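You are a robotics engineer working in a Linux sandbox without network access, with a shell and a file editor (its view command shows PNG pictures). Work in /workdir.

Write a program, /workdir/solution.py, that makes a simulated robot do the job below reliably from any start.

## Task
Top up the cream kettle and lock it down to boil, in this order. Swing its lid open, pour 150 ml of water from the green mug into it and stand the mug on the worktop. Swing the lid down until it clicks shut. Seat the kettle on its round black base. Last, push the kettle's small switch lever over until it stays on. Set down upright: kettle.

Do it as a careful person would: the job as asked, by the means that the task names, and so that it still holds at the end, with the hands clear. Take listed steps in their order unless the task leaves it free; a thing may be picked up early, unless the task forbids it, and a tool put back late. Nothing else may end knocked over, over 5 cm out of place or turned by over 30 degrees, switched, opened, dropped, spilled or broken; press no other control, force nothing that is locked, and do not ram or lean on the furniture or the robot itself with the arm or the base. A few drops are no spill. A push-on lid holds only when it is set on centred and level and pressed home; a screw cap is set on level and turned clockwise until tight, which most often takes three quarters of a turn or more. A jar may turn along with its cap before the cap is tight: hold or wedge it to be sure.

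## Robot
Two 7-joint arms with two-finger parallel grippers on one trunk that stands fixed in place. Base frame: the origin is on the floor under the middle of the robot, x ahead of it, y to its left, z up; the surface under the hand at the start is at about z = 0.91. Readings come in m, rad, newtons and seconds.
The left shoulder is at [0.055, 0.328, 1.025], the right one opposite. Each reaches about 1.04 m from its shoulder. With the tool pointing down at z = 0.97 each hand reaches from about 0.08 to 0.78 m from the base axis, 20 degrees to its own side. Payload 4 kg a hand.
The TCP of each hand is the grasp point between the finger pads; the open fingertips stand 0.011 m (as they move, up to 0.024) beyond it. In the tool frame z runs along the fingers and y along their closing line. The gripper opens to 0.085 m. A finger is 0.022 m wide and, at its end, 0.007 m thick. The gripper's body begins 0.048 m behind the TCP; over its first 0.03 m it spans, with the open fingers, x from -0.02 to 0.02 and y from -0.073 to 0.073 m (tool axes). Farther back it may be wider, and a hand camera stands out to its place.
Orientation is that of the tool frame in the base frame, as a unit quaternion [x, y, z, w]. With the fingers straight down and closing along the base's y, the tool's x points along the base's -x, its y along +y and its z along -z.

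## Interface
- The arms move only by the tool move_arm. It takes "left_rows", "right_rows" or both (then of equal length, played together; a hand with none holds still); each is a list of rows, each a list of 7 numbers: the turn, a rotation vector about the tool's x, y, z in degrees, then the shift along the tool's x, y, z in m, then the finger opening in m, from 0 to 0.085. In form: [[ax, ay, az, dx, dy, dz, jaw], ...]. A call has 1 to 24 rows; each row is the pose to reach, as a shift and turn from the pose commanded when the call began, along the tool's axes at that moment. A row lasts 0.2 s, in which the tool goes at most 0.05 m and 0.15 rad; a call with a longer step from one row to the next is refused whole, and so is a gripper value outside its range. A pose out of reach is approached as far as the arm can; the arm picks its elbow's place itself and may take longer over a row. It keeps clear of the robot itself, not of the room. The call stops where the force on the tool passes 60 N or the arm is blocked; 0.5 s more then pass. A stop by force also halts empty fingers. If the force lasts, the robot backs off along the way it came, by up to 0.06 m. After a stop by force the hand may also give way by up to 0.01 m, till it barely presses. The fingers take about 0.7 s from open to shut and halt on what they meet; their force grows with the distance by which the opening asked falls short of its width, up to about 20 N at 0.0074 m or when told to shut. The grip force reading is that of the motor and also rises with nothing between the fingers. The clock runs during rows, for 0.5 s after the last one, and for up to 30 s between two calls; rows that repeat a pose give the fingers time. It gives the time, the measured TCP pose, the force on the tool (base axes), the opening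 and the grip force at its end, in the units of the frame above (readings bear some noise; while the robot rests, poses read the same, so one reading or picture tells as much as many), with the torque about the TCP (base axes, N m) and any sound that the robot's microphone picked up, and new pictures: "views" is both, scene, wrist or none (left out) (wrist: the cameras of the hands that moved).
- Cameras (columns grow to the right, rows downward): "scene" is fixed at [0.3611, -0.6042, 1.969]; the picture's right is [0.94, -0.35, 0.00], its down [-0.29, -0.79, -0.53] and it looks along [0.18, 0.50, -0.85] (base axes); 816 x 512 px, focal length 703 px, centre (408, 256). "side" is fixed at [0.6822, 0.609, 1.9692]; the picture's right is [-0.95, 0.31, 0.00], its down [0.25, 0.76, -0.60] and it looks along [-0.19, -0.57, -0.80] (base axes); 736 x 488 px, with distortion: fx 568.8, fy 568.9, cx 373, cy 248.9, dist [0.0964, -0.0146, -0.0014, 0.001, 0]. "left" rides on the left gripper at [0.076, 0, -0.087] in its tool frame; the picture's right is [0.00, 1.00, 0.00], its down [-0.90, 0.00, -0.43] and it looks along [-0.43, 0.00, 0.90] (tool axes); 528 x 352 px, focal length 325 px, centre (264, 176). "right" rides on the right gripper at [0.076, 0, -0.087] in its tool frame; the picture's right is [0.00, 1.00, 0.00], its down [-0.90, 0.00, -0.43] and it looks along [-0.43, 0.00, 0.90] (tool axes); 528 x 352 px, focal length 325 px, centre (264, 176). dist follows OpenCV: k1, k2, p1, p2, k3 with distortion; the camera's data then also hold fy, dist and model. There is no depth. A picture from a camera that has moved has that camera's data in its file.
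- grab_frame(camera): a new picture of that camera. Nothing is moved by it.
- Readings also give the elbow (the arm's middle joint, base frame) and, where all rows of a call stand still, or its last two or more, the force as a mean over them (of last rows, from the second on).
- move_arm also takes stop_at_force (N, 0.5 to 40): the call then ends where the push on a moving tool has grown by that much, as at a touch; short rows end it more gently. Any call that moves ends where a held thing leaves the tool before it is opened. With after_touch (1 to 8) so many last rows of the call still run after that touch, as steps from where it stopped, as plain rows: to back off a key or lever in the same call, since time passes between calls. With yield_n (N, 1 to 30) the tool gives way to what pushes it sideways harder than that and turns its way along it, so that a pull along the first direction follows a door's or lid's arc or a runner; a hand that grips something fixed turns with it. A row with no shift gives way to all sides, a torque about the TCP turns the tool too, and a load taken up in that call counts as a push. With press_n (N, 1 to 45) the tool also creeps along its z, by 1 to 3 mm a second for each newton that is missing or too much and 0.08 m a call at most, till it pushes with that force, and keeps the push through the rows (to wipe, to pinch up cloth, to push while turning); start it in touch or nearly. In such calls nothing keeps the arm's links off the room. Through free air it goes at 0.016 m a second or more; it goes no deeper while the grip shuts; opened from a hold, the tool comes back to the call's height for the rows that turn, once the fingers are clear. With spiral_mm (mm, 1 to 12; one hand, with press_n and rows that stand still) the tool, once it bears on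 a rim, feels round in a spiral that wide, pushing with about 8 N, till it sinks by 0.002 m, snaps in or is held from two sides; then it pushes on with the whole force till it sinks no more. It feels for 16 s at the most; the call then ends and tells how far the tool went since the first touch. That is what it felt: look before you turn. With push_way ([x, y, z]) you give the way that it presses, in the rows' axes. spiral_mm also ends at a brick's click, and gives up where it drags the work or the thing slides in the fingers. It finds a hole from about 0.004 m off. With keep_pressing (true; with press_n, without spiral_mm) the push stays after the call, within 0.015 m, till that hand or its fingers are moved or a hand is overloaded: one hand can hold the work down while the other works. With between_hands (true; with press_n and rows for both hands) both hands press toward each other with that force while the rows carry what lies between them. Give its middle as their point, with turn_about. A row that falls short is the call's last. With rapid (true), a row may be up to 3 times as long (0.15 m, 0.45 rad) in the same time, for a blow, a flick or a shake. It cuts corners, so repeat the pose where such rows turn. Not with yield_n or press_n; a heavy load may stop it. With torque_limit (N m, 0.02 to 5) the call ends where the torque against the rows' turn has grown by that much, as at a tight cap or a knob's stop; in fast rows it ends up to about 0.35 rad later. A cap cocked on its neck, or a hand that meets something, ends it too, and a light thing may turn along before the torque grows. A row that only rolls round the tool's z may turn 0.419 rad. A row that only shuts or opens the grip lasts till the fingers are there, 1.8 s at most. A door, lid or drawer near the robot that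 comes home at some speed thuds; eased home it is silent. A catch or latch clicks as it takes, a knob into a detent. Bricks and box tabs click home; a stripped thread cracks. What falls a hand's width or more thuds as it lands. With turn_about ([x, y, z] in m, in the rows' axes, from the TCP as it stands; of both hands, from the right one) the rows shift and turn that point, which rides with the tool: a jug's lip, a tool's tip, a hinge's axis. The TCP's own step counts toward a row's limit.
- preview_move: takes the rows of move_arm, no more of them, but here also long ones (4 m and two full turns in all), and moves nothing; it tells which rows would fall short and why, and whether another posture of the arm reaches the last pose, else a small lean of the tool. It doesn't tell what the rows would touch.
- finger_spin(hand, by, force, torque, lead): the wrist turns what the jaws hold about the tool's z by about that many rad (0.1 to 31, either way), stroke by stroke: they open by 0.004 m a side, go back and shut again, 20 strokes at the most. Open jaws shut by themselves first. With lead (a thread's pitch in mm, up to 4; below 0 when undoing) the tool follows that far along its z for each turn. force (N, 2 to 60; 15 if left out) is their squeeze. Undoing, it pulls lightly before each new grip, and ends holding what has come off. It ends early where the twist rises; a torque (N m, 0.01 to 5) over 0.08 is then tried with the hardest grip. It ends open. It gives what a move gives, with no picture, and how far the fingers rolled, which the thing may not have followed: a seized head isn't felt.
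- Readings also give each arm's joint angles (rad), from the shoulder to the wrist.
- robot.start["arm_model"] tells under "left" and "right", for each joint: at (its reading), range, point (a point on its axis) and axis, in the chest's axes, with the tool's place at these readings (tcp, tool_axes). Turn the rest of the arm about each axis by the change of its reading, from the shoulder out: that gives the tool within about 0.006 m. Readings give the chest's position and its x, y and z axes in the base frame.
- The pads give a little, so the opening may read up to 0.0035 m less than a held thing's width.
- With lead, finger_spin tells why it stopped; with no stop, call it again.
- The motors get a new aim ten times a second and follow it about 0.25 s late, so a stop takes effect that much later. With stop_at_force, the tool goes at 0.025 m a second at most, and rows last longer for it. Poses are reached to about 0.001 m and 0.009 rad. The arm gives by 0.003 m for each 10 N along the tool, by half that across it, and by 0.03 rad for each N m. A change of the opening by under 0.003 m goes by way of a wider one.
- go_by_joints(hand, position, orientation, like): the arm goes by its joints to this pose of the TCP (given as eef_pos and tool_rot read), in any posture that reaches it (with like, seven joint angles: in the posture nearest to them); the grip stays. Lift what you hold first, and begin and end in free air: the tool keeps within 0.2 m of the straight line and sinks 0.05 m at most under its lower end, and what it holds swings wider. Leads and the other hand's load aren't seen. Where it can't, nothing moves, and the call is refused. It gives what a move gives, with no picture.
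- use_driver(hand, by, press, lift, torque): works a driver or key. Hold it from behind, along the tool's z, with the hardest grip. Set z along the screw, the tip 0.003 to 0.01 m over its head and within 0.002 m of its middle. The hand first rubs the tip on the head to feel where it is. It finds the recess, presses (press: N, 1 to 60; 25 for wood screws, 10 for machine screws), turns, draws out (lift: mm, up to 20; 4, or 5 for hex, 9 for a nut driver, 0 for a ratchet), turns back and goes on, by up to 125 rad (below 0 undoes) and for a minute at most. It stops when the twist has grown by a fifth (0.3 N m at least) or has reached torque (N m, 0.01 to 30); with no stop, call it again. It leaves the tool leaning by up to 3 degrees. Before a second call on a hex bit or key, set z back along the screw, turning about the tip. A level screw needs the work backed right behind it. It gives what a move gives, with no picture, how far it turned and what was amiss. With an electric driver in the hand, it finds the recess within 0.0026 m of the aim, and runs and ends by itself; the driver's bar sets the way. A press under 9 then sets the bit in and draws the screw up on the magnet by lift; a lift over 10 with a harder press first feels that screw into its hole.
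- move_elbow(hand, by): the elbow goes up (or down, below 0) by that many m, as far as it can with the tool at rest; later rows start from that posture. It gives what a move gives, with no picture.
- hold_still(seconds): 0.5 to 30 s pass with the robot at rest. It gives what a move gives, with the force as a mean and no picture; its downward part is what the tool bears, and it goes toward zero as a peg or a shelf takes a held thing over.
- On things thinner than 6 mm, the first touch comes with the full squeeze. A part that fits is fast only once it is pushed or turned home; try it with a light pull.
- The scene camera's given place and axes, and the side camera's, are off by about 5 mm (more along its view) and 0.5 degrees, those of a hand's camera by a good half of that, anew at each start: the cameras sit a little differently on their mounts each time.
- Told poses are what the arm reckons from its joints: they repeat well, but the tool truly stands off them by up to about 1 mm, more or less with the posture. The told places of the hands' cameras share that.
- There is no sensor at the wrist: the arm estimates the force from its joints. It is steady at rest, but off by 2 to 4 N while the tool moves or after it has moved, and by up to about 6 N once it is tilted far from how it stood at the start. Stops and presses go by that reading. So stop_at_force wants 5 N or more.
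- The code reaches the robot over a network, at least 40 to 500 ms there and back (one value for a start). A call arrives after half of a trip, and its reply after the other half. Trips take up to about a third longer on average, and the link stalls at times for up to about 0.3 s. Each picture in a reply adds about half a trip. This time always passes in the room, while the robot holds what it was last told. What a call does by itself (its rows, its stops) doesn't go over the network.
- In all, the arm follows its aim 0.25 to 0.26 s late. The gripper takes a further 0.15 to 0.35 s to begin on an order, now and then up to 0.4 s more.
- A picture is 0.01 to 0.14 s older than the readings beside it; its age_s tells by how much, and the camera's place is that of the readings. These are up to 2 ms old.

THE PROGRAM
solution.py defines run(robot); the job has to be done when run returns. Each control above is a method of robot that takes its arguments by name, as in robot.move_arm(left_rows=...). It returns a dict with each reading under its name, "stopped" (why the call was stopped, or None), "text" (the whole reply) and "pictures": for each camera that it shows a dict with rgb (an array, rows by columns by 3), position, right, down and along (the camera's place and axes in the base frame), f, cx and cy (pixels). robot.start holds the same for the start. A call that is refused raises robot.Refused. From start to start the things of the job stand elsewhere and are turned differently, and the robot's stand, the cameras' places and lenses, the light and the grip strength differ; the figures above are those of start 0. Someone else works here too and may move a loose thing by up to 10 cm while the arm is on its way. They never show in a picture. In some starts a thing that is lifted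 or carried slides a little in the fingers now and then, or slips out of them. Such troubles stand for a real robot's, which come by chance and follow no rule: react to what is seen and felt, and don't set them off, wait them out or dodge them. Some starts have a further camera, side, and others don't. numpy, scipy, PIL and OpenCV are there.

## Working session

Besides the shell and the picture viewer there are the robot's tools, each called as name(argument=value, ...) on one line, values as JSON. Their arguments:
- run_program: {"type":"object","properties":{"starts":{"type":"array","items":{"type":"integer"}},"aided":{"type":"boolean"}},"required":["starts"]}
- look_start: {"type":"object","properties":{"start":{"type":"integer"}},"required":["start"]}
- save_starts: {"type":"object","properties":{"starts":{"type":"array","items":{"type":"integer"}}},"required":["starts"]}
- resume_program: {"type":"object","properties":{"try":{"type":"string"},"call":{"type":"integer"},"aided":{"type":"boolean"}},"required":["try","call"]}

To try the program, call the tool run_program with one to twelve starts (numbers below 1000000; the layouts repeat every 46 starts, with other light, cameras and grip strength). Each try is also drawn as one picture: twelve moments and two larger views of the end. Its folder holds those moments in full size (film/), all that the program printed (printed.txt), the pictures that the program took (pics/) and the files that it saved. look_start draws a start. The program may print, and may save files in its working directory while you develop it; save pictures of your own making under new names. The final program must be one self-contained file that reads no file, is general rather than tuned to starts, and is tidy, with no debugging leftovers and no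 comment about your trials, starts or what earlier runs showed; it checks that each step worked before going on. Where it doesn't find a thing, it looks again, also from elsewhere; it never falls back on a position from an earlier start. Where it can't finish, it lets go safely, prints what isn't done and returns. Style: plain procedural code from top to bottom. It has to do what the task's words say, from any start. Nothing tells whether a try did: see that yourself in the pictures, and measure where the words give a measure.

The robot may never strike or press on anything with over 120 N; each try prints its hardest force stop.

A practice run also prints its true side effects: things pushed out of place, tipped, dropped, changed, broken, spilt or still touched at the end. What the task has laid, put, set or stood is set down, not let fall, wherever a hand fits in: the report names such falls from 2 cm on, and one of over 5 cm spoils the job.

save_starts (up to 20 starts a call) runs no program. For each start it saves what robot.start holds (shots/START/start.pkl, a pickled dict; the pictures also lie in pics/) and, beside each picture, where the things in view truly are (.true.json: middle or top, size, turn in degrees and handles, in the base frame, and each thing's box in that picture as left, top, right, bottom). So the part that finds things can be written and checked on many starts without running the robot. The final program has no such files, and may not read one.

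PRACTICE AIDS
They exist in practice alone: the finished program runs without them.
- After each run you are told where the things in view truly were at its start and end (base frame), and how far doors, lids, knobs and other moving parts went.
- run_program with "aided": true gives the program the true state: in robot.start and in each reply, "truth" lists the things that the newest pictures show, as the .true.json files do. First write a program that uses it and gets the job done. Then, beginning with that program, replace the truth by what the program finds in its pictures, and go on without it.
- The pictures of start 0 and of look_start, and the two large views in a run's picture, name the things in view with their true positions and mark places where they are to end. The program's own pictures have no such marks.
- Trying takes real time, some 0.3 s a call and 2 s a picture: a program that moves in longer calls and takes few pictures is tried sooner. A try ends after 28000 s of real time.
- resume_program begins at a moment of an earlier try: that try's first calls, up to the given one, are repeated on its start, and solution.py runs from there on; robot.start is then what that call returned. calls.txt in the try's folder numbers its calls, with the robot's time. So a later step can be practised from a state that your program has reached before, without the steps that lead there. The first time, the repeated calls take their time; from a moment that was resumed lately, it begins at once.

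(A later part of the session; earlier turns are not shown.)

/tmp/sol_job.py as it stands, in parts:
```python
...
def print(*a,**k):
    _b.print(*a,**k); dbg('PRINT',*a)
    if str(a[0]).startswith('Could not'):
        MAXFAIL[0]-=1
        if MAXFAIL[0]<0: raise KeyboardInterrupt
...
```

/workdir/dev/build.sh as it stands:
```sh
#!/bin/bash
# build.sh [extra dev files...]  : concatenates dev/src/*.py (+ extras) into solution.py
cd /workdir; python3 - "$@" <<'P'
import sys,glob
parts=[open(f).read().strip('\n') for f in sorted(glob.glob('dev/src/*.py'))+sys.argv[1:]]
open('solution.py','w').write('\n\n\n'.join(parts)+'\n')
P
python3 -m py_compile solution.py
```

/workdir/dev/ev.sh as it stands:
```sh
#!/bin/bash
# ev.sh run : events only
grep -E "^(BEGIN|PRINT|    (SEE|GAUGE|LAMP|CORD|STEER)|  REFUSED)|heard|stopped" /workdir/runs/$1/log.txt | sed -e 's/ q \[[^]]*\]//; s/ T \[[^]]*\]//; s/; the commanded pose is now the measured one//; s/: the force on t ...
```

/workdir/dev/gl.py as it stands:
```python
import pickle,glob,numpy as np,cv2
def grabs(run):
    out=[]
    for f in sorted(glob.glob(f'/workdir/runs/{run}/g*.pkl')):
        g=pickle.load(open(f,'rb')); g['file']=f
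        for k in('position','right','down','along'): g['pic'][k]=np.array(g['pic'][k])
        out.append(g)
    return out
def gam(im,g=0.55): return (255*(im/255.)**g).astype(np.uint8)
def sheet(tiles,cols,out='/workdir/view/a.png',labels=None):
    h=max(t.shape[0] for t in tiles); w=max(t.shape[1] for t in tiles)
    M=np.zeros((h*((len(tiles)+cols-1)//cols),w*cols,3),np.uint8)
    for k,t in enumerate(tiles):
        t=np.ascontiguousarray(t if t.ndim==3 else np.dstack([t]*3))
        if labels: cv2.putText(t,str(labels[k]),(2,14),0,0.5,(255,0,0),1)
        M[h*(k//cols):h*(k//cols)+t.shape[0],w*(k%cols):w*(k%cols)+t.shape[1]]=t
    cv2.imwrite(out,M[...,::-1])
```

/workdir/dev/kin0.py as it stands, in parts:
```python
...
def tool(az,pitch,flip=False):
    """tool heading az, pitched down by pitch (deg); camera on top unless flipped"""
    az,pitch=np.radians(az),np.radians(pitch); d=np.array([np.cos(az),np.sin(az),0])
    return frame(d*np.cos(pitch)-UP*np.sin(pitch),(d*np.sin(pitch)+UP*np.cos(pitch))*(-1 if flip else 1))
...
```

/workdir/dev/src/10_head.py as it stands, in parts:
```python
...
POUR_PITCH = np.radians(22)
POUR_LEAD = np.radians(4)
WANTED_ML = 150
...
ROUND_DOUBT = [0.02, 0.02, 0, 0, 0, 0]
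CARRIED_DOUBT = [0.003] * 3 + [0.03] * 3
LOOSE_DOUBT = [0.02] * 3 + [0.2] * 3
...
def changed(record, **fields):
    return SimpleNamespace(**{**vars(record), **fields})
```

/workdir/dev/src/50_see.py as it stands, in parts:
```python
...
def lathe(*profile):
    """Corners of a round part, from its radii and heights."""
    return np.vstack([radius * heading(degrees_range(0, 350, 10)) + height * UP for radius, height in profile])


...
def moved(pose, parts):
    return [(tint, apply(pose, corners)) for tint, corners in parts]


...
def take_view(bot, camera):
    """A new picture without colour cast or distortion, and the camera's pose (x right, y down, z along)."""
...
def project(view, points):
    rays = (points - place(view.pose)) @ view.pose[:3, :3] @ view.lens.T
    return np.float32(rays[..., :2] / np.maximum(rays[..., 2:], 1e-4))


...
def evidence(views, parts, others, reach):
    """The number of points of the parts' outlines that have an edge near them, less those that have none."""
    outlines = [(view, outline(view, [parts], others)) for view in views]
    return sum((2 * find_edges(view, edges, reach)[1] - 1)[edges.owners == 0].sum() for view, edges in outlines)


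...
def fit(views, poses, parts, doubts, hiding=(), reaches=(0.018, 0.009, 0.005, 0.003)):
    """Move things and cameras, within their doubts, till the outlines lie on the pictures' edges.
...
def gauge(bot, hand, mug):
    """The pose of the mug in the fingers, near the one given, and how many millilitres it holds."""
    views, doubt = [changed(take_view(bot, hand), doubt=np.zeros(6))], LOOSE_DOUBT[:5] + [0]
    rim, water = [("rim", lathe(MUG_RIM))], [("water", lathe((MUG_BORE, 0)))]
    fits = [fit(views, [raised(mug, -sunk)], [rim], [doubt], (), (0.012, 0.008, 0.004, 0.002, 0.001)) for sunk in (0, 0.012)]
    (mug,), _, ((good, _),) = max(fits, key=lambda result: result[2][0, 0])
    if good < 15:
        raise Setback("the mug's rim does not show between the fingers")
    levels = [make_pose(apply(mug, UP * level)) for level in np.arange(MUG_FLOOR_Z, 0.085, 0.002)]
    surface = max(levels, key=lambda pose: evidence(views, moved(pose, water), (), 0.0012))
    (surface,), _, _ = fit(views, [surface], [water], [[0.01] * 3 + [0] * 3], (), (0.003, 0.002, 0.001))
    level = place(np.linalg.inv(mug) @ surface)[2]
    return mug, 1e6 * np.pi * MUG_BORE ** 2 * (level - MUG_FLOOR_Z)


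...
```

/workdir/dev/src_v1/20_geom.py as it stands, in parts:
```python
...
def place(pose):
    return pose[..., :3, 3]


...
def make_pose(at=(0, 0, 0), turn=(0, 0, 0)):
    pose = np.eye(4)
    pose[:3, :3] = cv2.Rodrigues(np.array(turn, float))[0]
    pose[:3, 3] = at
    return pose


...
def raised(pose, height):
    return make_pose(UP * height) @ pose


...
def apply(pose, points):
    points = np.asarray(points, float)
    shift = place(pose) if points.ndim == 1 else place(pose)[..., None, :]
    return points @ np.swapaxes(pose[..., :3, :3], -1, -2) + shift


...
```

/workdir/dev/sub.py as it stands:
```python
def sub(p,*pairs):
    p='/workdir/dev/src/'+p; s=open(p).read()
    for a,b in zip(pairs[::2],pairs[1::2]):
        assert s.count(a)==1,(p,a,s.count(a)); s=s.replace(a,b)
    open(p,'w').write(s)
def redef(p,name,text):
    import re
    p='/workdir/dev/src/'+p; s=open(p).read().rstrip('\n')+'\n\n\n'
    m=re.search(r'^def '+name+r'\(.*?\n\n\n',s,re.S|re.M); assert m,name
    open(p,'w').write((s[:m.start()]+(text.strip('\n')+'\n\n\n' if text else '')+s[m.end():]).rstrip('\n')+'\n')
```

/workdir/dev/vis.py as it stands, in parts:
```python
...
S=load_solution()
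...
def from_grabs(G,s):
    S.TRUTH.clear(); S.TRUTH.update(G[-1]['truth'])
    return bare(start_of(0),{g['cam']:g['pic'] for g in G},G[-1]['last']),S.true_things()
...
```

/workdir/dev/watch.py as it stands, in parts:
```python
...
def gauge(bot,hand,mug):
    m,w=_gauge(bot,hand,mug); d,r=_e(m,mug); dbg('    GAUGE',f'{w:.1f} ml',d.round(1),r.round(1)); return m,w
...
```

View /workdir/runs/022_start3/film.png

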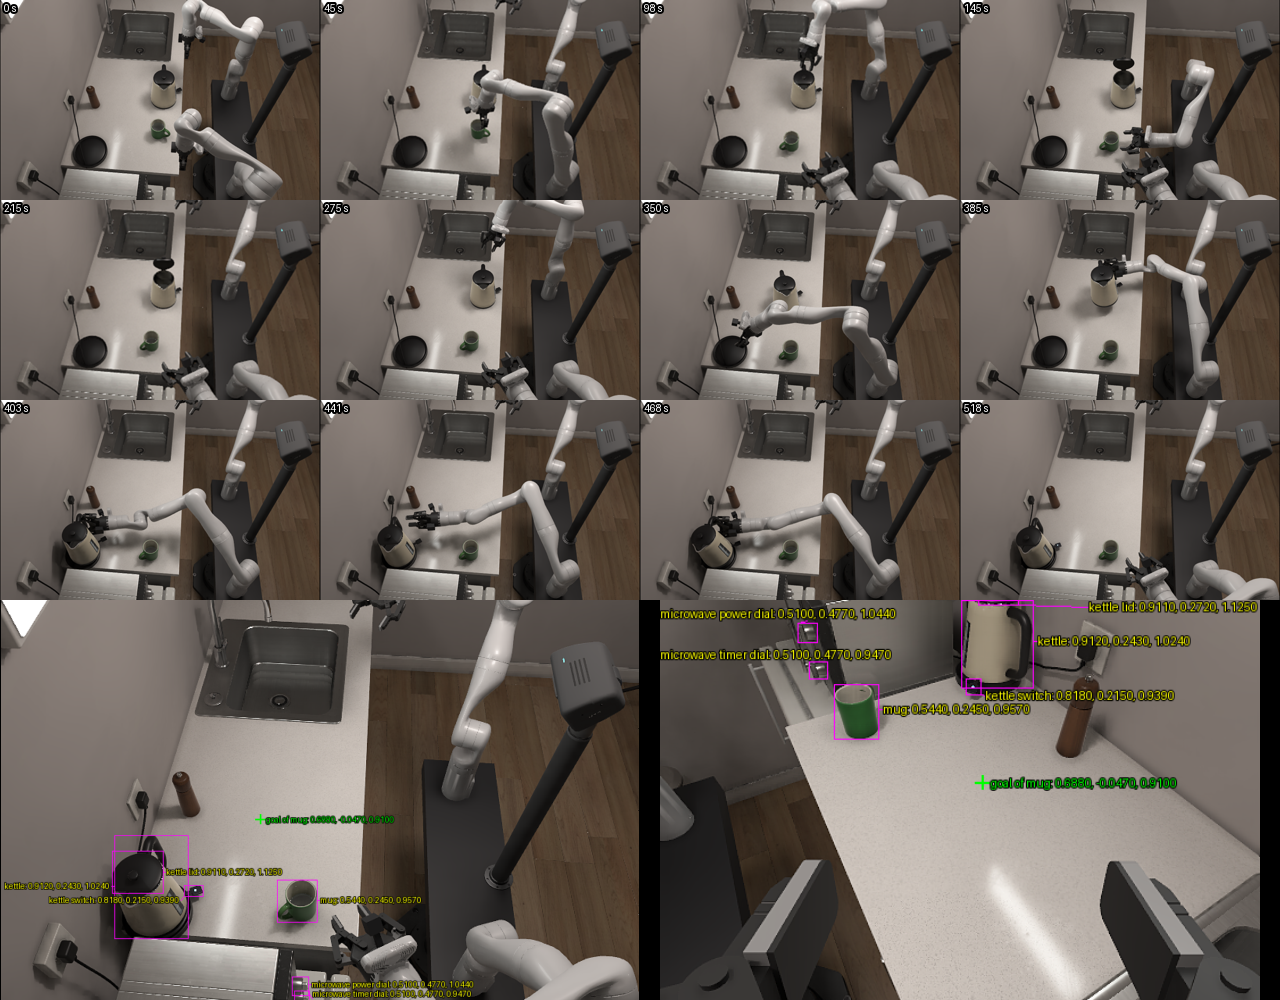

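```bash
cd /workdir/dev; ./ev.sh 022_start2 | sed -n '/look_at_cord/,$p' | sed -e 's/SEE kit.*| ket/ket/; s/ lid 0 -*0.0 0..s//'; ls ../runs/021_start2; for s in 5 10 2; do ./ev.sh 022_start$s | grep GAUGE | cut -d' ' -f3 | tr '\n' ' '; echo;  done; for s in 5 10; do ./ev.sh 022_start$s | grep -E "OFFSEAT|STEER" | sed -e 's/SEE kit.*| ket/ket/; s/ lid 0 -*0.0 0..s//'; done
```

```text
BEGIN look_at_cord left 0.3
 ket -4,4 y-0.1 | bas -4,6
 CORD 259 [0.0751 0.063 0. ]
BEGIN nudge_base left 2.7
 ket -3,2 y-0.3 | bas -2,4
 ket -2,2 y-0.2 | bas -1,4
 ket -7,-1 y0.0 | bas -7,0
BEGIN look_at_cord left 0.2
 ket -5,2 y-0.1 | bas -4,5
 CORD 237 [0.0598 0.0501 0. ]
 ket -3,4 y-0.2 | bas -1,6
BEGIN carry_kettle left 7.7
 ket -3,2 y-0.1 | bas -2,5
 ket -3,2 y-0.1 | bas -3,5
 ket -2,3,-0 t0.5 y-0.1 | bas -1,4
 ket -324,-301,-25 t2.1 y-22.0 | bas -2,1 lid 0 -0.0 MISSING kettle 0.3s
 STEER 33.7 [0.793, 0.171, 0.927]
 ket -0,2,-1 t1.1 y-0.8 | bas -4,1
 STEER 83.2 [0.779, 0.152, 0.927]
 ket -3,2,-0 t0.4 y0.3 | bas -2,3
 STEER 23.8 [0.779, 0.152, 0.927]
 ket -3,1,-1 t0.2 y0.4 | bas -16,-8
 STEER 17.5 [0.779, 0.152, 0.927]
 ket -3,2,-1 t0.6 y0.3 | bas -28,-20
 STEER 17.0 [0.779, 0.152, 0.927]
 ket -1,8,1 t1.0 y1.0 | bas -37,-30 | OFFSEAT 27.9 true 28.9
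 CORD 238 [0.11 0. 0. ]
BEGIN carry_kettle left 5.9
 ket -2,1,-0 t0.2 y0.5 | bas -40,-35 | OFFSEAT 26.3 true 28.9
 ket -3,0,0 t0.3 y0.6 | bas -41,-36 | OFFSEAT 27.0 true 28.9
 ket -2,1,0 t0.5 y0.0 | bas -40,-38 | OFFSEAT 27.8 true 110.1
 ket -1,0,0 t0.5 y-0.5 | bas -3,1 | OFFSEAT 26.9 true 155.2
 STEER 91.4 [0.745, 0.113, 0.927]
 ket -2,-0,-1 t0.4 y-0.1 | bas -3,0 | OFFSEAT 27.5 true 106.4
 STEER 106.8 [0.733, 0.102, 0.927]
 ket -4,0,-0 t0.5 y0.6 | bas -3,0 | OFFSEAT 42.5 true 21.3
 STEER 16.3 [0.733, 0.102, 0.927]
 ket -3,-0,-0 t0.2 y0.0 | bas -11,-11 | OFFSEAT 55.9 true 14.0
 STEER 13.9 [0.733, 0.102, 0.927]
 ket -3,1,-0 t0.3 y-0.0 | bas -17,-19 | OFFSEAT 65.9 true 19.8
 STEER 9.9 [0.733, 0.102, 0.927]
 ket -1,7,1 t1.1 y0.8 | bas -18,-19 | OFFSEAT 8.8 true 23.6
 CORD 239 [0.11 0. 0. ]
BEGIN carry_kettle left 5.1
 ket -2,2,0 t0.4 y0.1 | bas -21,-22 | OFFSEAT 7.5 true 23.6
 ket -2,2,0 t0.6 y0.2 | bas -20,-23 | OFFSEAT 8.2 true 23.6
 ket -2,0,-1 t0.2 y0.2 | bas -3,1 | OFFSEAT 9.8 true 61.7
 ket -1,3,-1 t0.5 y0.2 | bas -2,1 | OFFSEAT 9.5 true 121.6
 STEER 35.2 [0.718, 0.076, 0.927]
 ket -2,2,-0 t0.4 y0.4 | bas -2,1 | OFFSEAT 8.6 true 108.3
 STEER 106.3 [0.713, 0.071, 0.927]
 ket -1,2,-1 t0.4 y-0.3 | bas -3,3 | OFFSEAT 13.7 true 19.5
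 STEER 9.2 [0.713, 0.071, 0.927]
 ket -1,2,-0 t0.6 y-0.0 | bas -7,-7 | OFFSEAT 24.9 true 17.8
 STEER 11.8 [0.713, 0.071, 0.927]
 ket -1,2,-1 t0.5 y-0.0 | bas -12,-20 | OFFSEAT 38.5 true 17.2
 STEER 13.7 [0.713, 0.071, 0.927]
 ket -0,7,1 t0.8 y0.3 | bas -12,-30 | OFFSEAT 18.1 true 23.4
 CORD 240 [0.11 0. 0. ]
BEGIN carry_kettle left 4.4
 ket 1,3,-0 t0.4 y-0.4 | bas -13,-32 | OFFSEAT 16.0 true 23.4
 ket 1,2,0 t0.4 y-0.4 | bas -13,-32 | OFFSEAT 16.1 true 23.4
 ket -1,2,0 t0.7 y-0.1 | bas -3,3 | OFFSEAT 17.3 true 62.9
 ket -1,3,0 t0.6 y0.1 | bas -2,1 | OFFSEAT 17.2 true 124.6
 STEER 44.4 [0.717, 0.032, 0.927]
 ket -4,2,-0 t0.3 y-0.3 | bas -4,2 | OFFSEAT 21.8 true 99.2
 STEER 98.1 [0.704, 0.029, 0.927]
 ket -3,3,0 t0.3 y-0.3 | bas -3,2 | OFFSEAT 22.4 true 21.3
 STEER 14.7 [0.704, 0.029, 0.927]
 ket -3,3,0 t0.4 y-0.3 | bas -8,-1 | OFFSEAT 26.8 true 17.3
 STEER 6.3 [0.704, 0.029, 0.927]
 ket -2,3,-0 t0.5 y-0.3 | bas -9,-2 | OFFSEAT 28.0 true 18.9
 STEER 3.0 [0.704, 0.029, 0.927]
 ket -1,7,0 t0.9 y0.4 | bas -9,-5 | OFFSEAT 8.5 true 8.8
 CORD 241 [0.11 0. 0. ]
BEGIN carry_kettle right 4.7
 ket -1,4,1 t0.5 y0.2 | bas -10,-7 | OFFSEAT 8.8 true 8.8
 ket -1,4,1 t0.4 y0.1 | bas -10,-7 | OFFSEAT 9.0 true 8.8
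 ket -3,2,0 t0.5 y0.3 | bas -4,2 | OFFSEAT 10.5 true 63.8
 ket -1,2,-0 t0.4 y0.1 | bas -3,2 | OFFSEAT 9.7 true 124.5
 STEER 46.6 [0.712, 0.02, 0.927]
 ket -3,2,0 t0.1 y0.3 | bas -3,2 | OFFSEAT 13.4 true 97.0
 STEER 95.4 [0.702, 0.015, 0.927]
 ket -2,4,0 t0.6 y-0.2 | bas -2,3 | OFFSEAT 11.0 true 18.2
 STEER 11.9 [0.702, 0.015, 0.927]
 ket -2,3,0 t0.6 y-0.8 | bas -4,1 | OFFSEAT 12.5 true 18.9
 STEER 2.6 [0.702, 0.015, 0.927]
 ket -1,6,-0 t0.5 y0.0 | bas -5,3 | OFFSEAT 7.2 true 6.3
 CORD 242 [0.11 0. 0. ]
BEGIN carry_kettle left 4.3
 ket -1,3,-1 t0.2 y-0.1 | bas -5,0 | OFFSEAT 7.2 true 6.3
 ket -2,3,0 t0.1 y-0.2 | bas -6,0 | OFFSEAT 8.1 true 6.3
 ket -1,2,-0 t0.5 y0.1 | bas -6,-0 | OFFSEAT 8.3 true 60.3
 ket -1,3,-1 t0.3 y0.1 | bas -2,2 | OFFSEAT 7.5 true 122.9
 STEER 43.4 [0.716, 0.013, 0.927]
 ket -2,2,-0 t0.2 y-0.2 | bas -2,3 | OFFSEAT 15.4 true 95.6
 STEER 94.4 [0.706, 0.014, 0.927]
 ket -2,2,-1 t0.1 y-0.2 | bas -2,3 | OFFSEAT 7.7 true 15.4
 STEER 9.8 [0.706, 0.014, 0.927]
 ket -2,3,-1 t0.1 y-0.3 | bas -2,3 | OFFSEAT 7.7 true 14.0
 STEER 1.1 [0.706, 0.014, 0.927]
 ket -1,7,-0 t0.7 y0.3 | bas -1,6 | OFFSEAT 5.2 true 6.3
BEGIN switch_on right 0.6
 ket -5,6,-0 t0.9 y0.7 | bas -4,4 | OFFSEAT 5.1 true 6.3
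 ket -5,5,0 t0.8 y0.6 | bas -4,4 | OFFSEAT 5.9 true 6.3
 #558 762.8 (2983) mo feel<switch_on r [0.5798, 0.0117, 0.9671] F [-1.7, -2.9, 3.3] w 0.0 17.4 heard: click
 LAMP True
PRINT Done, with 158 ml poured.
calls.txt
film
film.png
g007_left.pkl
g009_left.pkl
g011_left.pkl
g013_left.pkl
g017_left.pkl
log.txt
pics
printed.txt
solution.py
200.1 190.1 197.9 42.8 44.5 
190.0 197.8 191.6 32.9 37.0 
200.8 197.4 191.6 42.3 50.7 
 STEER 92.0 [0.497, 0.208, 0.927]
 STEER 25.2 [0.497, 0.208, 0.927]
 STEER 1.6 [0.497, 0.208, 0.927]
 ket 2,2,-1 t0.9 y-0.1 | bas 2,0 | OFFSEAT 3.8 true 1.8
 ket -1,-0,-0 t0.8 y0.3 | bas 1,-2 | OFFSEAT 2.4 true 1.8
 ket -1,-1,-0 t0.8 y0.3 | bas 0,-2 | OFFSEAT 2.2 true 1.8
 STEER 50.1 [0.695, 0.26, 0.927]
 STEER 25.7 [0.695, 0.26, 0.927]
 STEER 2.1 [0.695, 0.26, 0.927]
 ket 0,2,-0 t1.0 y0.2 | bas 1,0 | OFFSEAT 4.1 true 1.4
 ket -2,-1,-0 t0.8 y0.3 | bas -0,-2 | OFFSEAT 3.5 true 1.4
 ket -1,-2,-0 t0.8 y0.1 | bas -0,-2 | OFFSEAT 3.0 true 1.4
```

View /workdir/runs/022_start2/film.png

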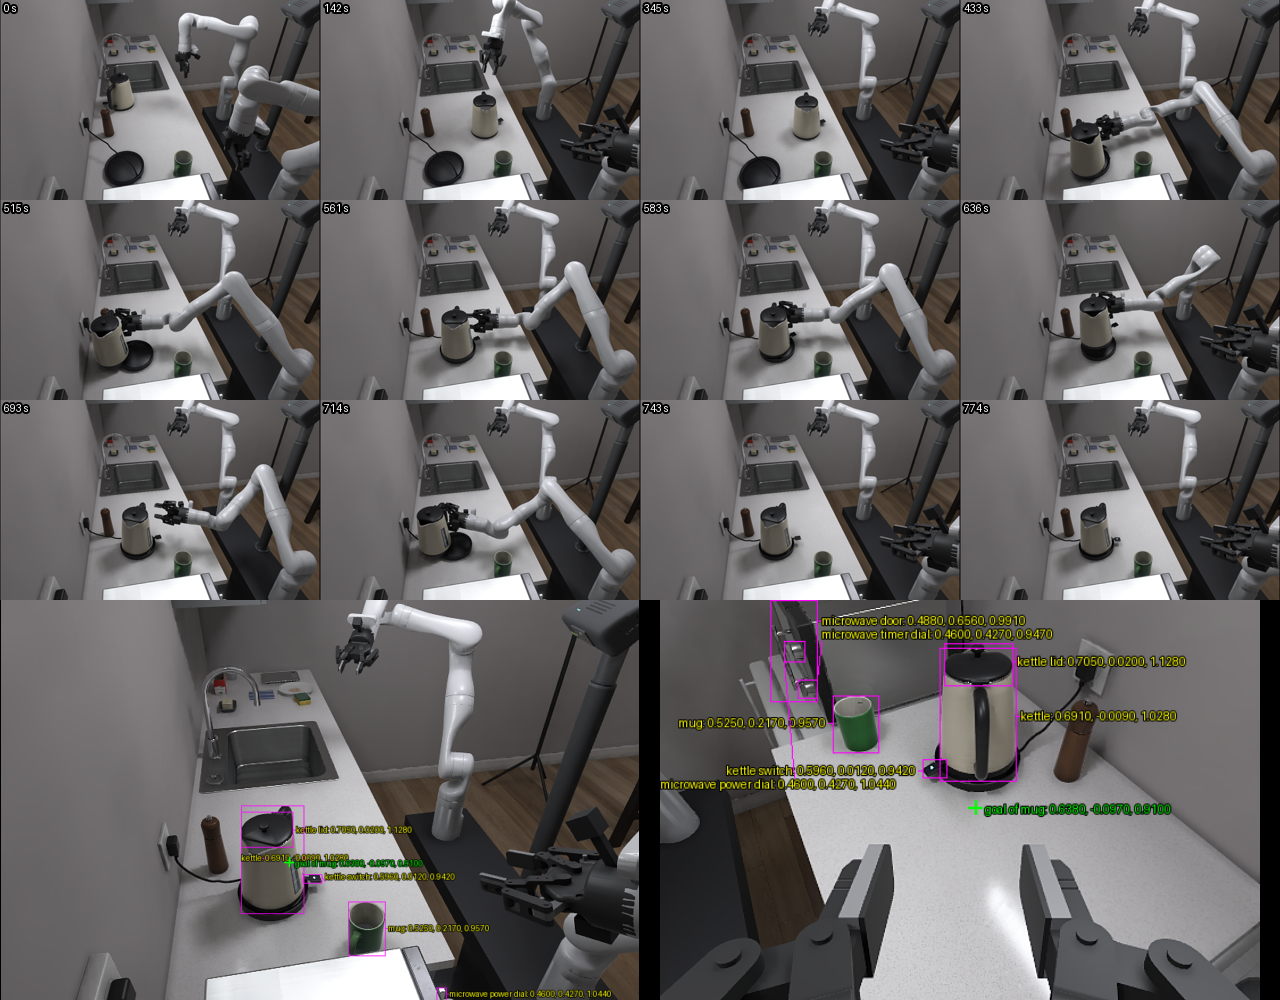

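```bash
cd /workdir/dev; cat > t_b.py <<'EOF'
import gl,sys,numpy as np,cv2
tiles=[];lab=[]
for run in sys.argv[1:]:
    last=None
    for g in gl.grabs(run):
        b=g['truth'].get('kettle base top')
        if b and (b['top'],b['yaw'])!=last: last=(b['top'],b['yaw']); print(run,g['file'][-14:],last,g['who'])
        if 'find_cord' in g['who'] or run[:3] in('020','021') and g['file']==gl.grabs(run)[-1]['file']:
            c=g['pic']; P=np.array(b['top'])+np.mgrid[0.25:-0.15:300j,0.15:-0.25:300j,0.006:1:1j][...,0].transpose(1,2,0)-c['position']
            z=P@c['along']; im=cv2.remap(c['rgb'],np.float32(c['cx']+c['f']*(P@c['right'])/z),np.float32(c['cy']+c['f']*(P@c['down'])/z),cv2.INTER_LINEAR)
            tiles.append(gl.gam(im,0.5)); lab.append(run+f" {b['yaw']}")
gl.sheet(tiles,5,labels=lab)
EOF
python3 t_b.py 022_start2 022_start3 021_start2 021_start3 021_start13 021_start18 021_start12
```

```text
022_start2 g007_scene.pkl ([0.772, 0.141, 0.927], -132.0) ['take_view', 'observe']
022_start2 g187_scene.pkl ([0.792, 0.172, 0.927], -111.0) ['take_view', 'observe']
022_start2 g233_scene.pkl ([0.793, 0.171, 0.927], -110.0) ['take_view', 'observe']
022_start2 g238_scene.pkl ([0.779, 0.152, 0.927], -99.0) ['take_view', 'observe']
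022_start2 g286_scene.pkl ([0.741, 0.115, 0.927], -82.0) ['take_view', 'observe']
022_start2 g291_scene.pkl ([0.745, 0.113, 0.927], -80.0) ['take_view', 'observe']
022_start2 g296_scene.pkl ([0.733, 0.102, 0.927], -76.0) ['take_view', 'observe']
022_start2 /g340_side.pkl ([0.715, 0.076, 0.927], -62.0) ['take_view', 'observe']
022_start2 g348_scene.pkl ([0.718, 0.076, 0.927], -60.0) ['take_view', 'observe']
022_start2 g353_scene.pkl ([0.713, 0.071, 0.927], -63.0) ['take_view', 'observe']
022_start2 g395_right.pkl ([0.701, 0.035, 0.927], -51.0) ['take_view', 'observe']
022_start2 g400_scene.pkl ([0.702, 0.036, 0.927], -50.0) ['take_view', 'observe']
022_start2 g405_scene.pkl ([0.717, 0.032, 0.927], -43.0) ['take_view', 'observe']
022_start2 g410_scene.pkl ([0.704, 0.029, 0.927], -51.0) ['take_view', 'observe']
022_start2 /g455_side.pkl ([0.696, 0.019, 0.927], -49.0) ['take_view', 'observe']
022_start2 g458_scene.pkl ([0.697, 0.019, 0.927], -48.0) ['take_view', 'observe']
022_start2 g463_scene.pkl ([0.712, 0.02, 0.927], -41.0) ['take_view', 'observe']
022_start2 g468_scene.pkl ([0.702, 0.015, 0.927], -45.0) ['take_view', 'observe']
022_start2 g513_scene.pkl ([0.7, 0.013, 0.927], -45.0) ['take_view', 'observe']
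022_start2 g518_scene.pkl ([0.716, 0.013, 0.927], -37.0) ['take_view', 'observe']
022_start2 g523_scene.pkl ([0.706, 0.014, 0.927], -40.0) ['take_view', 'observe']
022_start3 g007_scene.pkl ([0.856, 0.246, 0.927], -178.0) ['take_view', 'observe']
022_start3 g243_scene.pkl ([0.878, 0.258, 0.927], 173.0) ['take_view', 'observe']
022_start3 g286_right.pkl ([0.91, 0.276, 0.927], 152.0) ['take_view', 'observe']
022_start3 g301_scene.pkl ([0.91, 0.277, 0.927], 152.0) ['take_view', 'observe']
021_start2 /g007_left.pkl ([0.728, 0.126, 0.926], -162.0) []
021_start2 /g009_left.pkl ([0.683, 0.117, 0.926], 175.0) []
021_start2 /g011_left.pkl ([0.645, 0.106, 0.926], 160.0) []
021_start2 /g013_left.pkl ([0.608, 0.083, 0.926], 149.0) []
021_start2 /g017_left.pkl ([0.611, 0.078, 0.927], 146.0) []
021_start3 /g007_left.pkl ([0.797, 0.243, 0.927], 163.0) []
021_start3 /g009_left.pkl ([0.745, 0.242, 0.926], 146.0) []
021_start3 /g011_left.pkl ([0.705, 0.234, 0.926], 132.0) []
021_start3 /g013_left.pkl ([0.661, 0.21, 0.926], 119.0) []
021_start3 /g017_left.pkl ([0.668, 0.202, 0.927], 121.0) []
021_start13 /g007_left.pkl ([0.607, 0.008, 0.926], -29.0) []
021_start13 /g009_left.pkl ([0.574, 0.004, 0.926], 4.0) []
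021_start13 /g011_left.pkl ([0.55, -0.003, 0.926], 23.0) []
021_start13 /g013_left.pkl ([0.529, 0.005, 0.926], 37.0) []
021_start13 /g017_left.pkl ([0.534, 0.008, 0.927], 38.0) []
021_start18 /g007_left.pkl ([0.741, 0.135, 0.926], 23.0) []
021_start18 /g009_left.pkl ([0.673, 0.154, 0.926], 59.0) []
021_start18 /g011_left.pkl ([0.618, 0.168, 0.926], 78.0) []
021_start18 /g013_left.pkl ([0.574, 0.195, 0.926], 91.0) []
021_start18 /g017_left.pkl ([0.661, 0.157, 0.927], 75.0) []
021_start12 /g007_left.pkl ([0.851, 0.165, 0.926], -143.0) []
021_start12 /g009_left.pkl ([0.801, 0.174, 0.927], -175.0) []
021_start12 /g011_left.pkl ([0.751, 0.182, 0.926], 164.0) []
021_start12 /g013_left.pkl ([0.694, 0.182, 0.926], 147.0) []
021_start12 /g017_left.pkl ([0.694, 0.177, 0.927], 142.0) []
```

View /workdir/view/a.png

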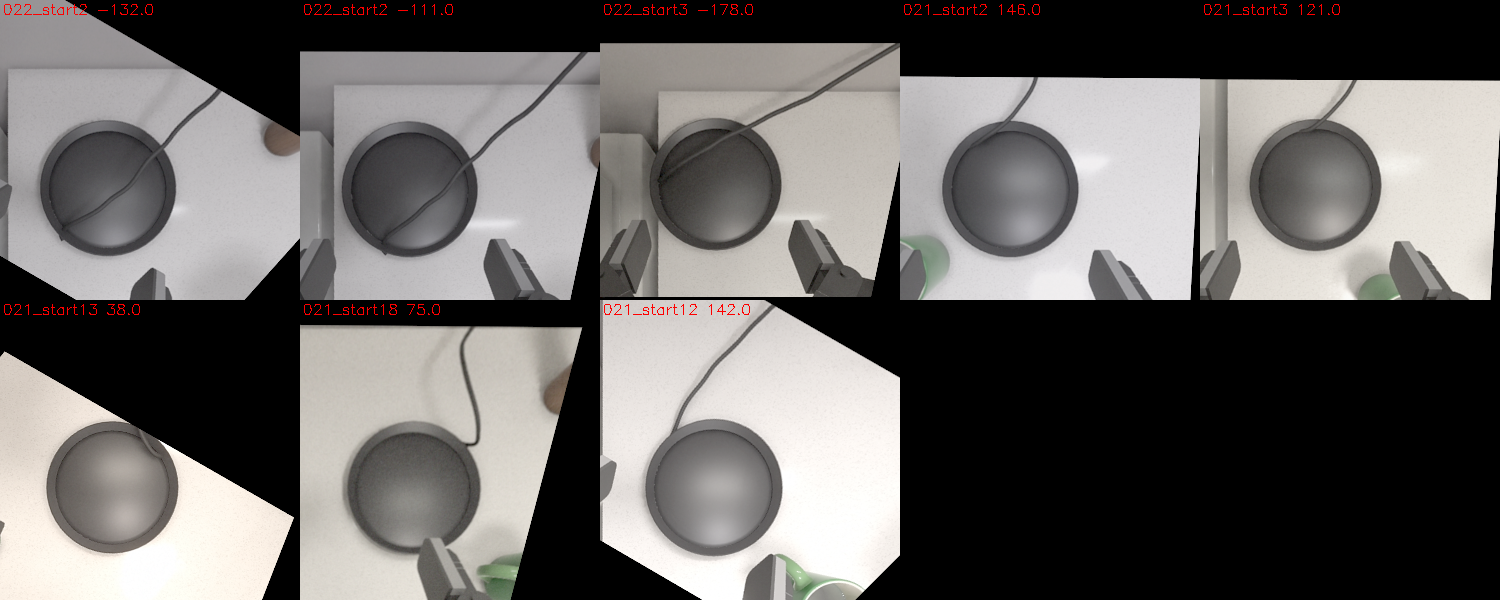

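```bash
cd /workdir/dev; ./build.sh dev/dbg.py; cat > t_g.py <<'EOF'
from vis import *
def gauges(run):
    G=gl.grabs(run); casts={}
    for g in G[:4]:
        bot,T=from_grabs(G[:4],0); [S.take_view(bot,c) for c in bot.cameras]; casts=bot.casts
    grip=None
    for g in G:
        if g['who'][1]!='gauge': continue
        bot,T=from_grabs([g],0); bot.casts=casts; h=g['cam']; m=g['truth']['mug']
        if m['centre'][2]<0.96 and 'mug' in g['fresh']: grip=np.linalg.inv(T['mug'])@bot.tool[h]
        yield g,bot,h,bot.tool[h]@np.linalg.inv(grip)
if __name__=='__main__':
    tiles=[];lab=[]
    for run in sys.argv[1:]:
        for g,bot,h,mug in gauges(run):
            M,w=S.gauge(bot,h,mug); v=S.take_view(bot,h)
            lev=w/1e6/np.pi/S.MUG_BORE**2+S.MUG_FLOOR_Z
            a=S.project(v,S.apply(M,S.lathe(S.MUG_RIM))); b=S.project(v,S.apply(M,S.UP*lev)+S.lathe((S.MUG_BORE,0)))
            o=np.maximum(a.min(0)-6,0).astype(int); hi=(a.max(0)+6).astype(int); sc=300/(hi-o).max()
            im=cv2.resize(np.clip(v.rgb*1.2,0,255).astype(np.uint8)[o[1]:hi[1],o[0]:hi[0]],None,fx=sc,fy=sc,interpolation=cv2.INTER_CUBIC)
            for P,c in((a,(255,0,0)),(b,(255,255,0))):
                for p in (P-o+0.5)*sc-0.5: cv2.circle(im,(int(round(p[0])),int(round(p[1]))),1,c,-1)
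            tiles.append(im); lab.append(f"{run[9:]} {w:.0f}")
    gl.sheet(tiles,5,labels=lab)
EOF
python3 t_g.py 022_start5 022_start10 022_start2
```

```text
(no output)
```

View /workdir/view/a.png

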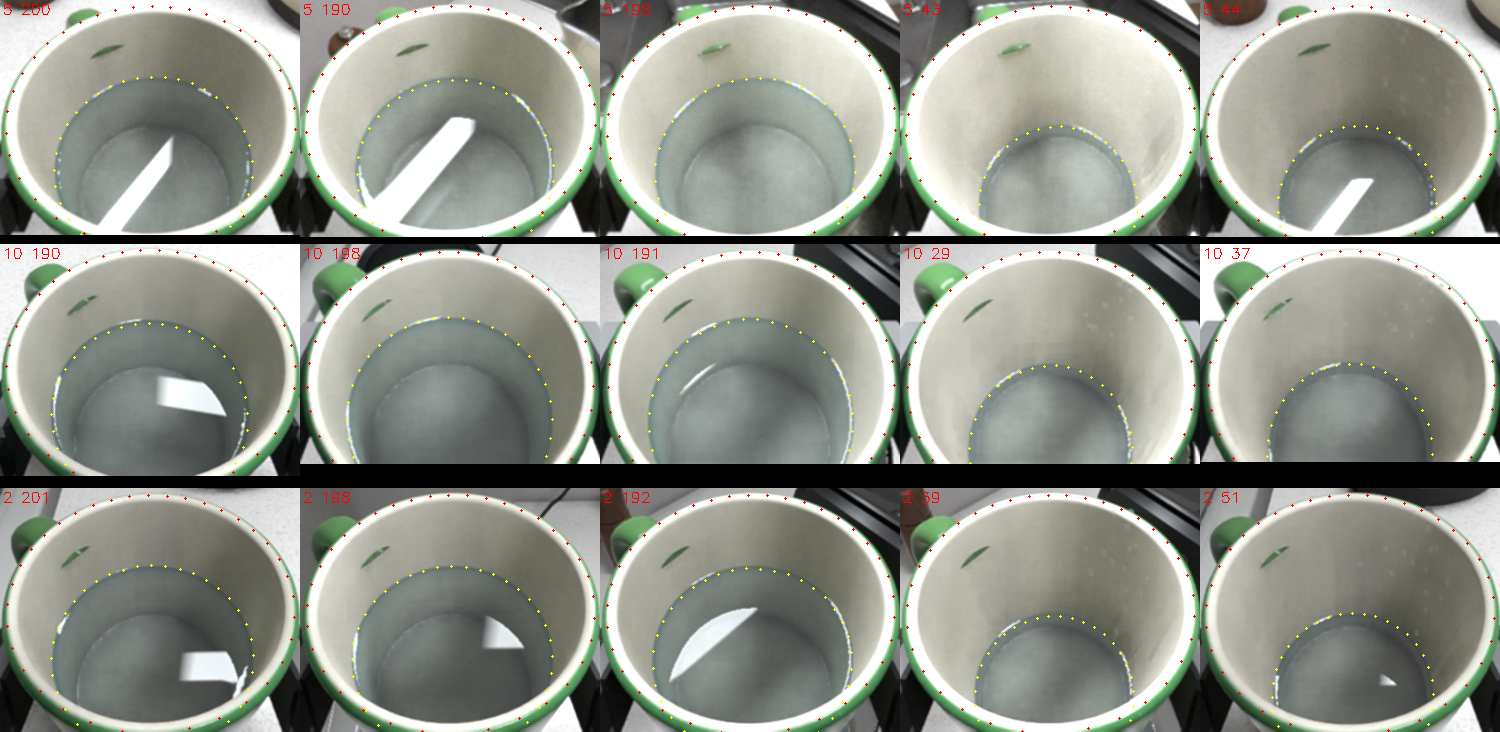

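```bash
cd /workdir/dev; cat > t_g2.py <<'EOF'
from t_g import *
def gauge(bot,hand,mug,xy,glint,dil):
    views,doubt=[S.changed(S.take_view(bot,hand),doubt=np.zeros(6))],S.LOOSE_DOUBT[:5]+[0]
    rim,water=[("rim",S.lathe(S.MUG_RIM))],[("water",S.lathe((S.MUG_BORE,0)))]
    fits=[S.fit(views,[S.raised(mug,-sunk)],[rim],[doubt],(),(0.012,0.008,0.004,0.002,0.001)) for sunk in (0,0.012)]
    (mug,),_,((good,_),)=max(fits,key=lambda r:r[2][0,0])
    if glint:
        rgb=views[0].rgb; blue=rgb[...,2].copy()
        m=blue>glint*cv2.morphologyEx(blue,cv2.MORPH_OPEN,np.ones((7,7)))
        rgb[S.ndimage.binary_dilation(m,iterations=dil)]=np.nan
    levels=[S.make_pose(S.apply(mug,S.UP*l)) for l in np.arange(S.MUG_FLOOR_Z,0.085,0.002)]
    surface=max(levels,key=lambda p:S.evidence(views,S.moved(p,water),(),0.0012))
    (surface,),_,_=S.fit(views,[surface],[water],[[xy,xy,0.01,0,0,0]],(),(0.003,0.002,0.001))
    return 1e6*np.pi*S.MUG_BORE**2*(S.place(np.linalg.inv(mug)@surface)[2]-S.MUG_FLOOR_Z)
D=[[x for x in gauges(r)] for r in sys.argv[1:]]
for xy,glint,dil in [(0.01,0,0),(0.0003,0,0),(0.01,1.1,3),(0.0003,1.1,3),(0.0001,1.1,3),(0.01,1.06,3),(0.0003,1.06,3)]:
    print(xy,glint,' | '.join(' '.join(f'{gauge(b,h,m,xy,glint,dil):.0f}' for g,b,h,m in d) for d in D))
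EOF
python3 t_g2.py 022_start5 022_start10 022_start2 022_start3
```

```text
0.01 0 200 190 198 43 44 | 190 198 191 29 37 | 201 198 192 39 51 | 198 197 201 195 196 42 50 46 46
0.0003 0 199 200 198 47 49 | 200 199 199 39 43 | 201 201 200 54 52 | 199 198 202 201 200 56 58 46 43
0.01 1.1 202 205 199 43 48 | 204 201 199 40 39 | 201 199 202 49 51 | 198 196 203 202 199 50 49 50 51
0.0003 1.1 200 200 199 51 49 | 201 200 199 39 43 | 201 201 201 55 53 | 199 198 202 201 201 57 59 38 39
0.0001 1.1 200 200 199 51 49 | 201 200 199 39 43 | 201 201 200 55 53 | 199 199 202 201 201 58 59 37 39
0.01 1.06 203 205 199 43 48 | 203 201 199 44 39 | 201 199 201 53 52 | 252 194 204 201 199 60 51 55 54
0.0003 1.06 200 200 199 51 49 | 201 200 199 39 43 | 201 201 201 56 54 | 256 199 203 201 201 60 60 41 41
```

```bash
cd /workdir/dev; python3 - <<'EOF'
from sub import *
sub('50_see.py','''    (surface,), _, _ = fit(views, [surface], [water], [[0.01] * 3 + [0] * 3], (), (0.003, 0.002, 0.001))
''','''    blue = views[0].rgb[..., 2]
    glints = ndimage.binary_dilation(blue > 1.1 * ndimage.grey_opening(blue, 7), iterations=3)
    views[0].rgb[glints] = np.nan
    (surface,), _, _ = fit(views, [surface], [water], [LEVEL_DOUBT], (), (0.003, 0.002, 0.001))
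''')
sub('10_head.py','CARRIED_DOUBT =','LEVEL_DOUBT = [0.001, 0.001, 0.01, 0, 0, 0]\nCARRIED_DOUBT =','POUR_LEAD = np.radians(4)','POUR_LEAD = np.radians(4)')
EOF
./build.sh dev/dbg.py; python3 - <<'EOF'
import sys; sys.path.insert(0,'/workdir/dev')
from t_g import *
for r in '022_start5 022_start10 022_start2 022_start3'.split():
    print(r,' '.join(f'{S.gauge(b,h,m)[1]:.0f}' for g,b,h,m in gauges(r)))
EOF
./lg.sh ../runs/022_start2 150 | grep -E "steer_kettle|nudge|carry_kettle" | head -24;  ./lg.sh ../runs/022_start3 150 | grep -E "steer_kettle|nudge|carry_kettle" | head -12
```

```text
022_start5 200 200 199 49 49
022_start10 201 200 199 39 42
022_start2 201 200 201 54 52
022_start3 199 198 203 201 200 57 57 44 50
BEGIN nudge_base left 2.7
 #184 324.2 (1284) mo feel<nudge_base l [0.828, 0.1516, 0.9525] F [-0.4, 3.4, 1.4] w 0.0 12.3
 #185 326.8 (1301) mo nudge_base<seat_kettle l [0.8407, 0.2035, 0.9527] F [-2.0, -0.2, 10.1] w 0.0 12.4
 #186 329.2 (1312) mo nudge_base<seat_kettle l [0.8391, 0.2067, 1.0414] F [-2.4, 1.2, -1.2] w 0.0 17.9
BEGIN carry_kettle left 7.7
 #219 368.7 (1471) mo set_jaw<carry_kettle l [0.5173, -0.1667, 1.0206] F [-3.35, 1.23, -0.69] w 0.085 0.2
 #220 374.1 (1495) mo carry_kettle<seat_kettle l [0.5176, -0.1675, 1.1042] F [-2.9, 2.7, -18.2] w 0.0835 0.1
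 #221 375.0 (1498) mo carry_kettle<seat_kettle l [0.5173, -0.1671, 1.1101] F [-1.6, 0.4, -17.8] w 0.0835 0.0
 #226 380.7 (1529) mo carry_kettle<seat_kettle l [0.7299, 0.0149, 1.1086] F [-1.0, 0.6, -17.4] w 0.0835 0.1
 #227 384.1 (1546) mo carry_kettle<seat_kettle l [0.8723, 0.1388, 1.0986] F [-2.1, 2.4, -15.8] w 0.0835 0.0
 #232 386.8 (1565) mo steer_kettle<steer_kettle l [0.871, 0.137, 1.0588] F [-0.3, 0.5, -14.2] w 0.0832 0.0
 #237 391.1 (1592) mo steer_kettle<steer_kettle l [0.8073, 0.0841, 1.0803] F [0.7, 2.9, -18.0] w 0.0832 0.0
 #242 393.4 (1609) mo steer_kettle<steer_kettle l [0.7935, 0.07, 1.0682] F [-0.4, 2.4, -14.0] w 0.0832 0.1
 #247 395.5 (1624) mo steer_kettle<steer_kettle l [0.7808, 0.0587, 1.0675] F [0.4, 4.7, -16.7] w 0.0832 0.1
 #252 397.6 (1641) mo steer_kettle<steer_kettle l [0.7685, 0.0458, 1.0684] F [-0.8, 2.9, -16.0] w 0.0832 0.1
 #253 401.4 (1666) mo carry_kettle<seat_kettle l [0.7679, 0.0472, 1.0369] F [-1.2, 2.9, 1.0] w 0.0853 0.1
BEGIN carry_kettle left 5.9
 #277 438.2 (1776) mo set_jaw<carry_kettle l [0.7767, 0.0453, 1.0378] F [-1.0, 3.33, -0.4] w 0.085 0.1
 #278 443.7 (1794) mo carry_kettle<seat_kettle l [0.7787, 0.049, 1.121] F [-1.9, 2.2, -16.2] w 0.0839 0.1
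 #279 445.8 (1799) mo carry_kettle<seat_kettle l [0.7799, 0.0523, 1.1556] F [0.0, 3.0, -16.0] w 0.0839 0.0
 #284 448.2 (1812) mo carry_kettle<seat_kettle l [0.838, 0.0435, 1.1542] F [-1.1, 2.3, -14.5] w 0.0839 0.0
 #285 449.4 (1818) mo carry_kettle<seat_kettle l [0.8738, 0.0321, 1.1536] F [-1.4, 2.0, -14.1] w 0.0839 0.1
 #290 454.1 (1843) mo steer_kettle<steer_kettle l [0.8668, 0.0288, 1.0633] F [-1.8, 2.4, -13.9] w 0.0839 0.0
 #295 459.2 (1869) mo steer_kettle<steer_kettle l [0.7598, 0.0273, 1.0636] F [-0.2, 2.8, -15.3] w 0.0835 0.0
BEGIN carry_kettle left 4.5
 #224 378.7 (1501) mo set_jaw<carry_kettle l [0.6283, -0.1736, 1.02] F [-0.53, 0.25, -1.97] w 0.0851 0.0
 #225 384.2 (1525) mo carry_kettle<seat_kettle l [0.6288, -0.1744, 1.1049] F [-2.4, 1.3, -17.2] w 0.0845 0.1
 #226 385.0 (1528) mo carry_kettle<seat_kettle l [0.6289, -0.174, 1.1095] F [0.4, -0.9, -18.8] w 0.0845 0.1
 #231 390.1 (1552) mo carry_kettle<seat_kettle l [0.7462, 0.0023, 1.1103] F [0.2, -0.2, -16.9] w 0.0845 0.0
 #232 393.0 (1563) mo carry_kettle<seat_kettle l [0.8258, 0.1228, 1.1106] F [0.0, 0.1, -16.5] w 0.0845 0.1
 #237 396.6 (1581) mo steer_kettle<steer_kettle l [0.8225, 0.1283, 1.0525] F [1.4, -1.0, -17.4] w 0.0845 0.1
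 #242 400.6 (1605) mo steer_kettle<steer_kettle l [0.8772, 0.159, 1.0633] F [-1.3, 0.5, -16.7] w 0.0845 0.0
 #247 403.1 (1624) mo steer_kettle<steer_kettle l [0.898, 0.1693, 1.0599] F [-1.7, -1.7, -16.8] w 0.0845 0.0
 #252 405.6 (1641) mo steer_kettle<steer_kettle l [0.9122, 0.1771, 1.0593] F [-1.3, -0.7, -17.4] w 0.0845 0.0
 #257 407.8 (1658) mo steer_kettle<steer_kettle l [0.9227, 0.1804, 1.0595] F [-2.0, -0.3, -16.2] w 0.0845 0.1
 #258 412.0 (1682) mo carry_kettle<seat_kettle l [0.9224, 0.1814, 1.0364] F [0.3, 1.5, -1.0] w 0.0851 0.1
```

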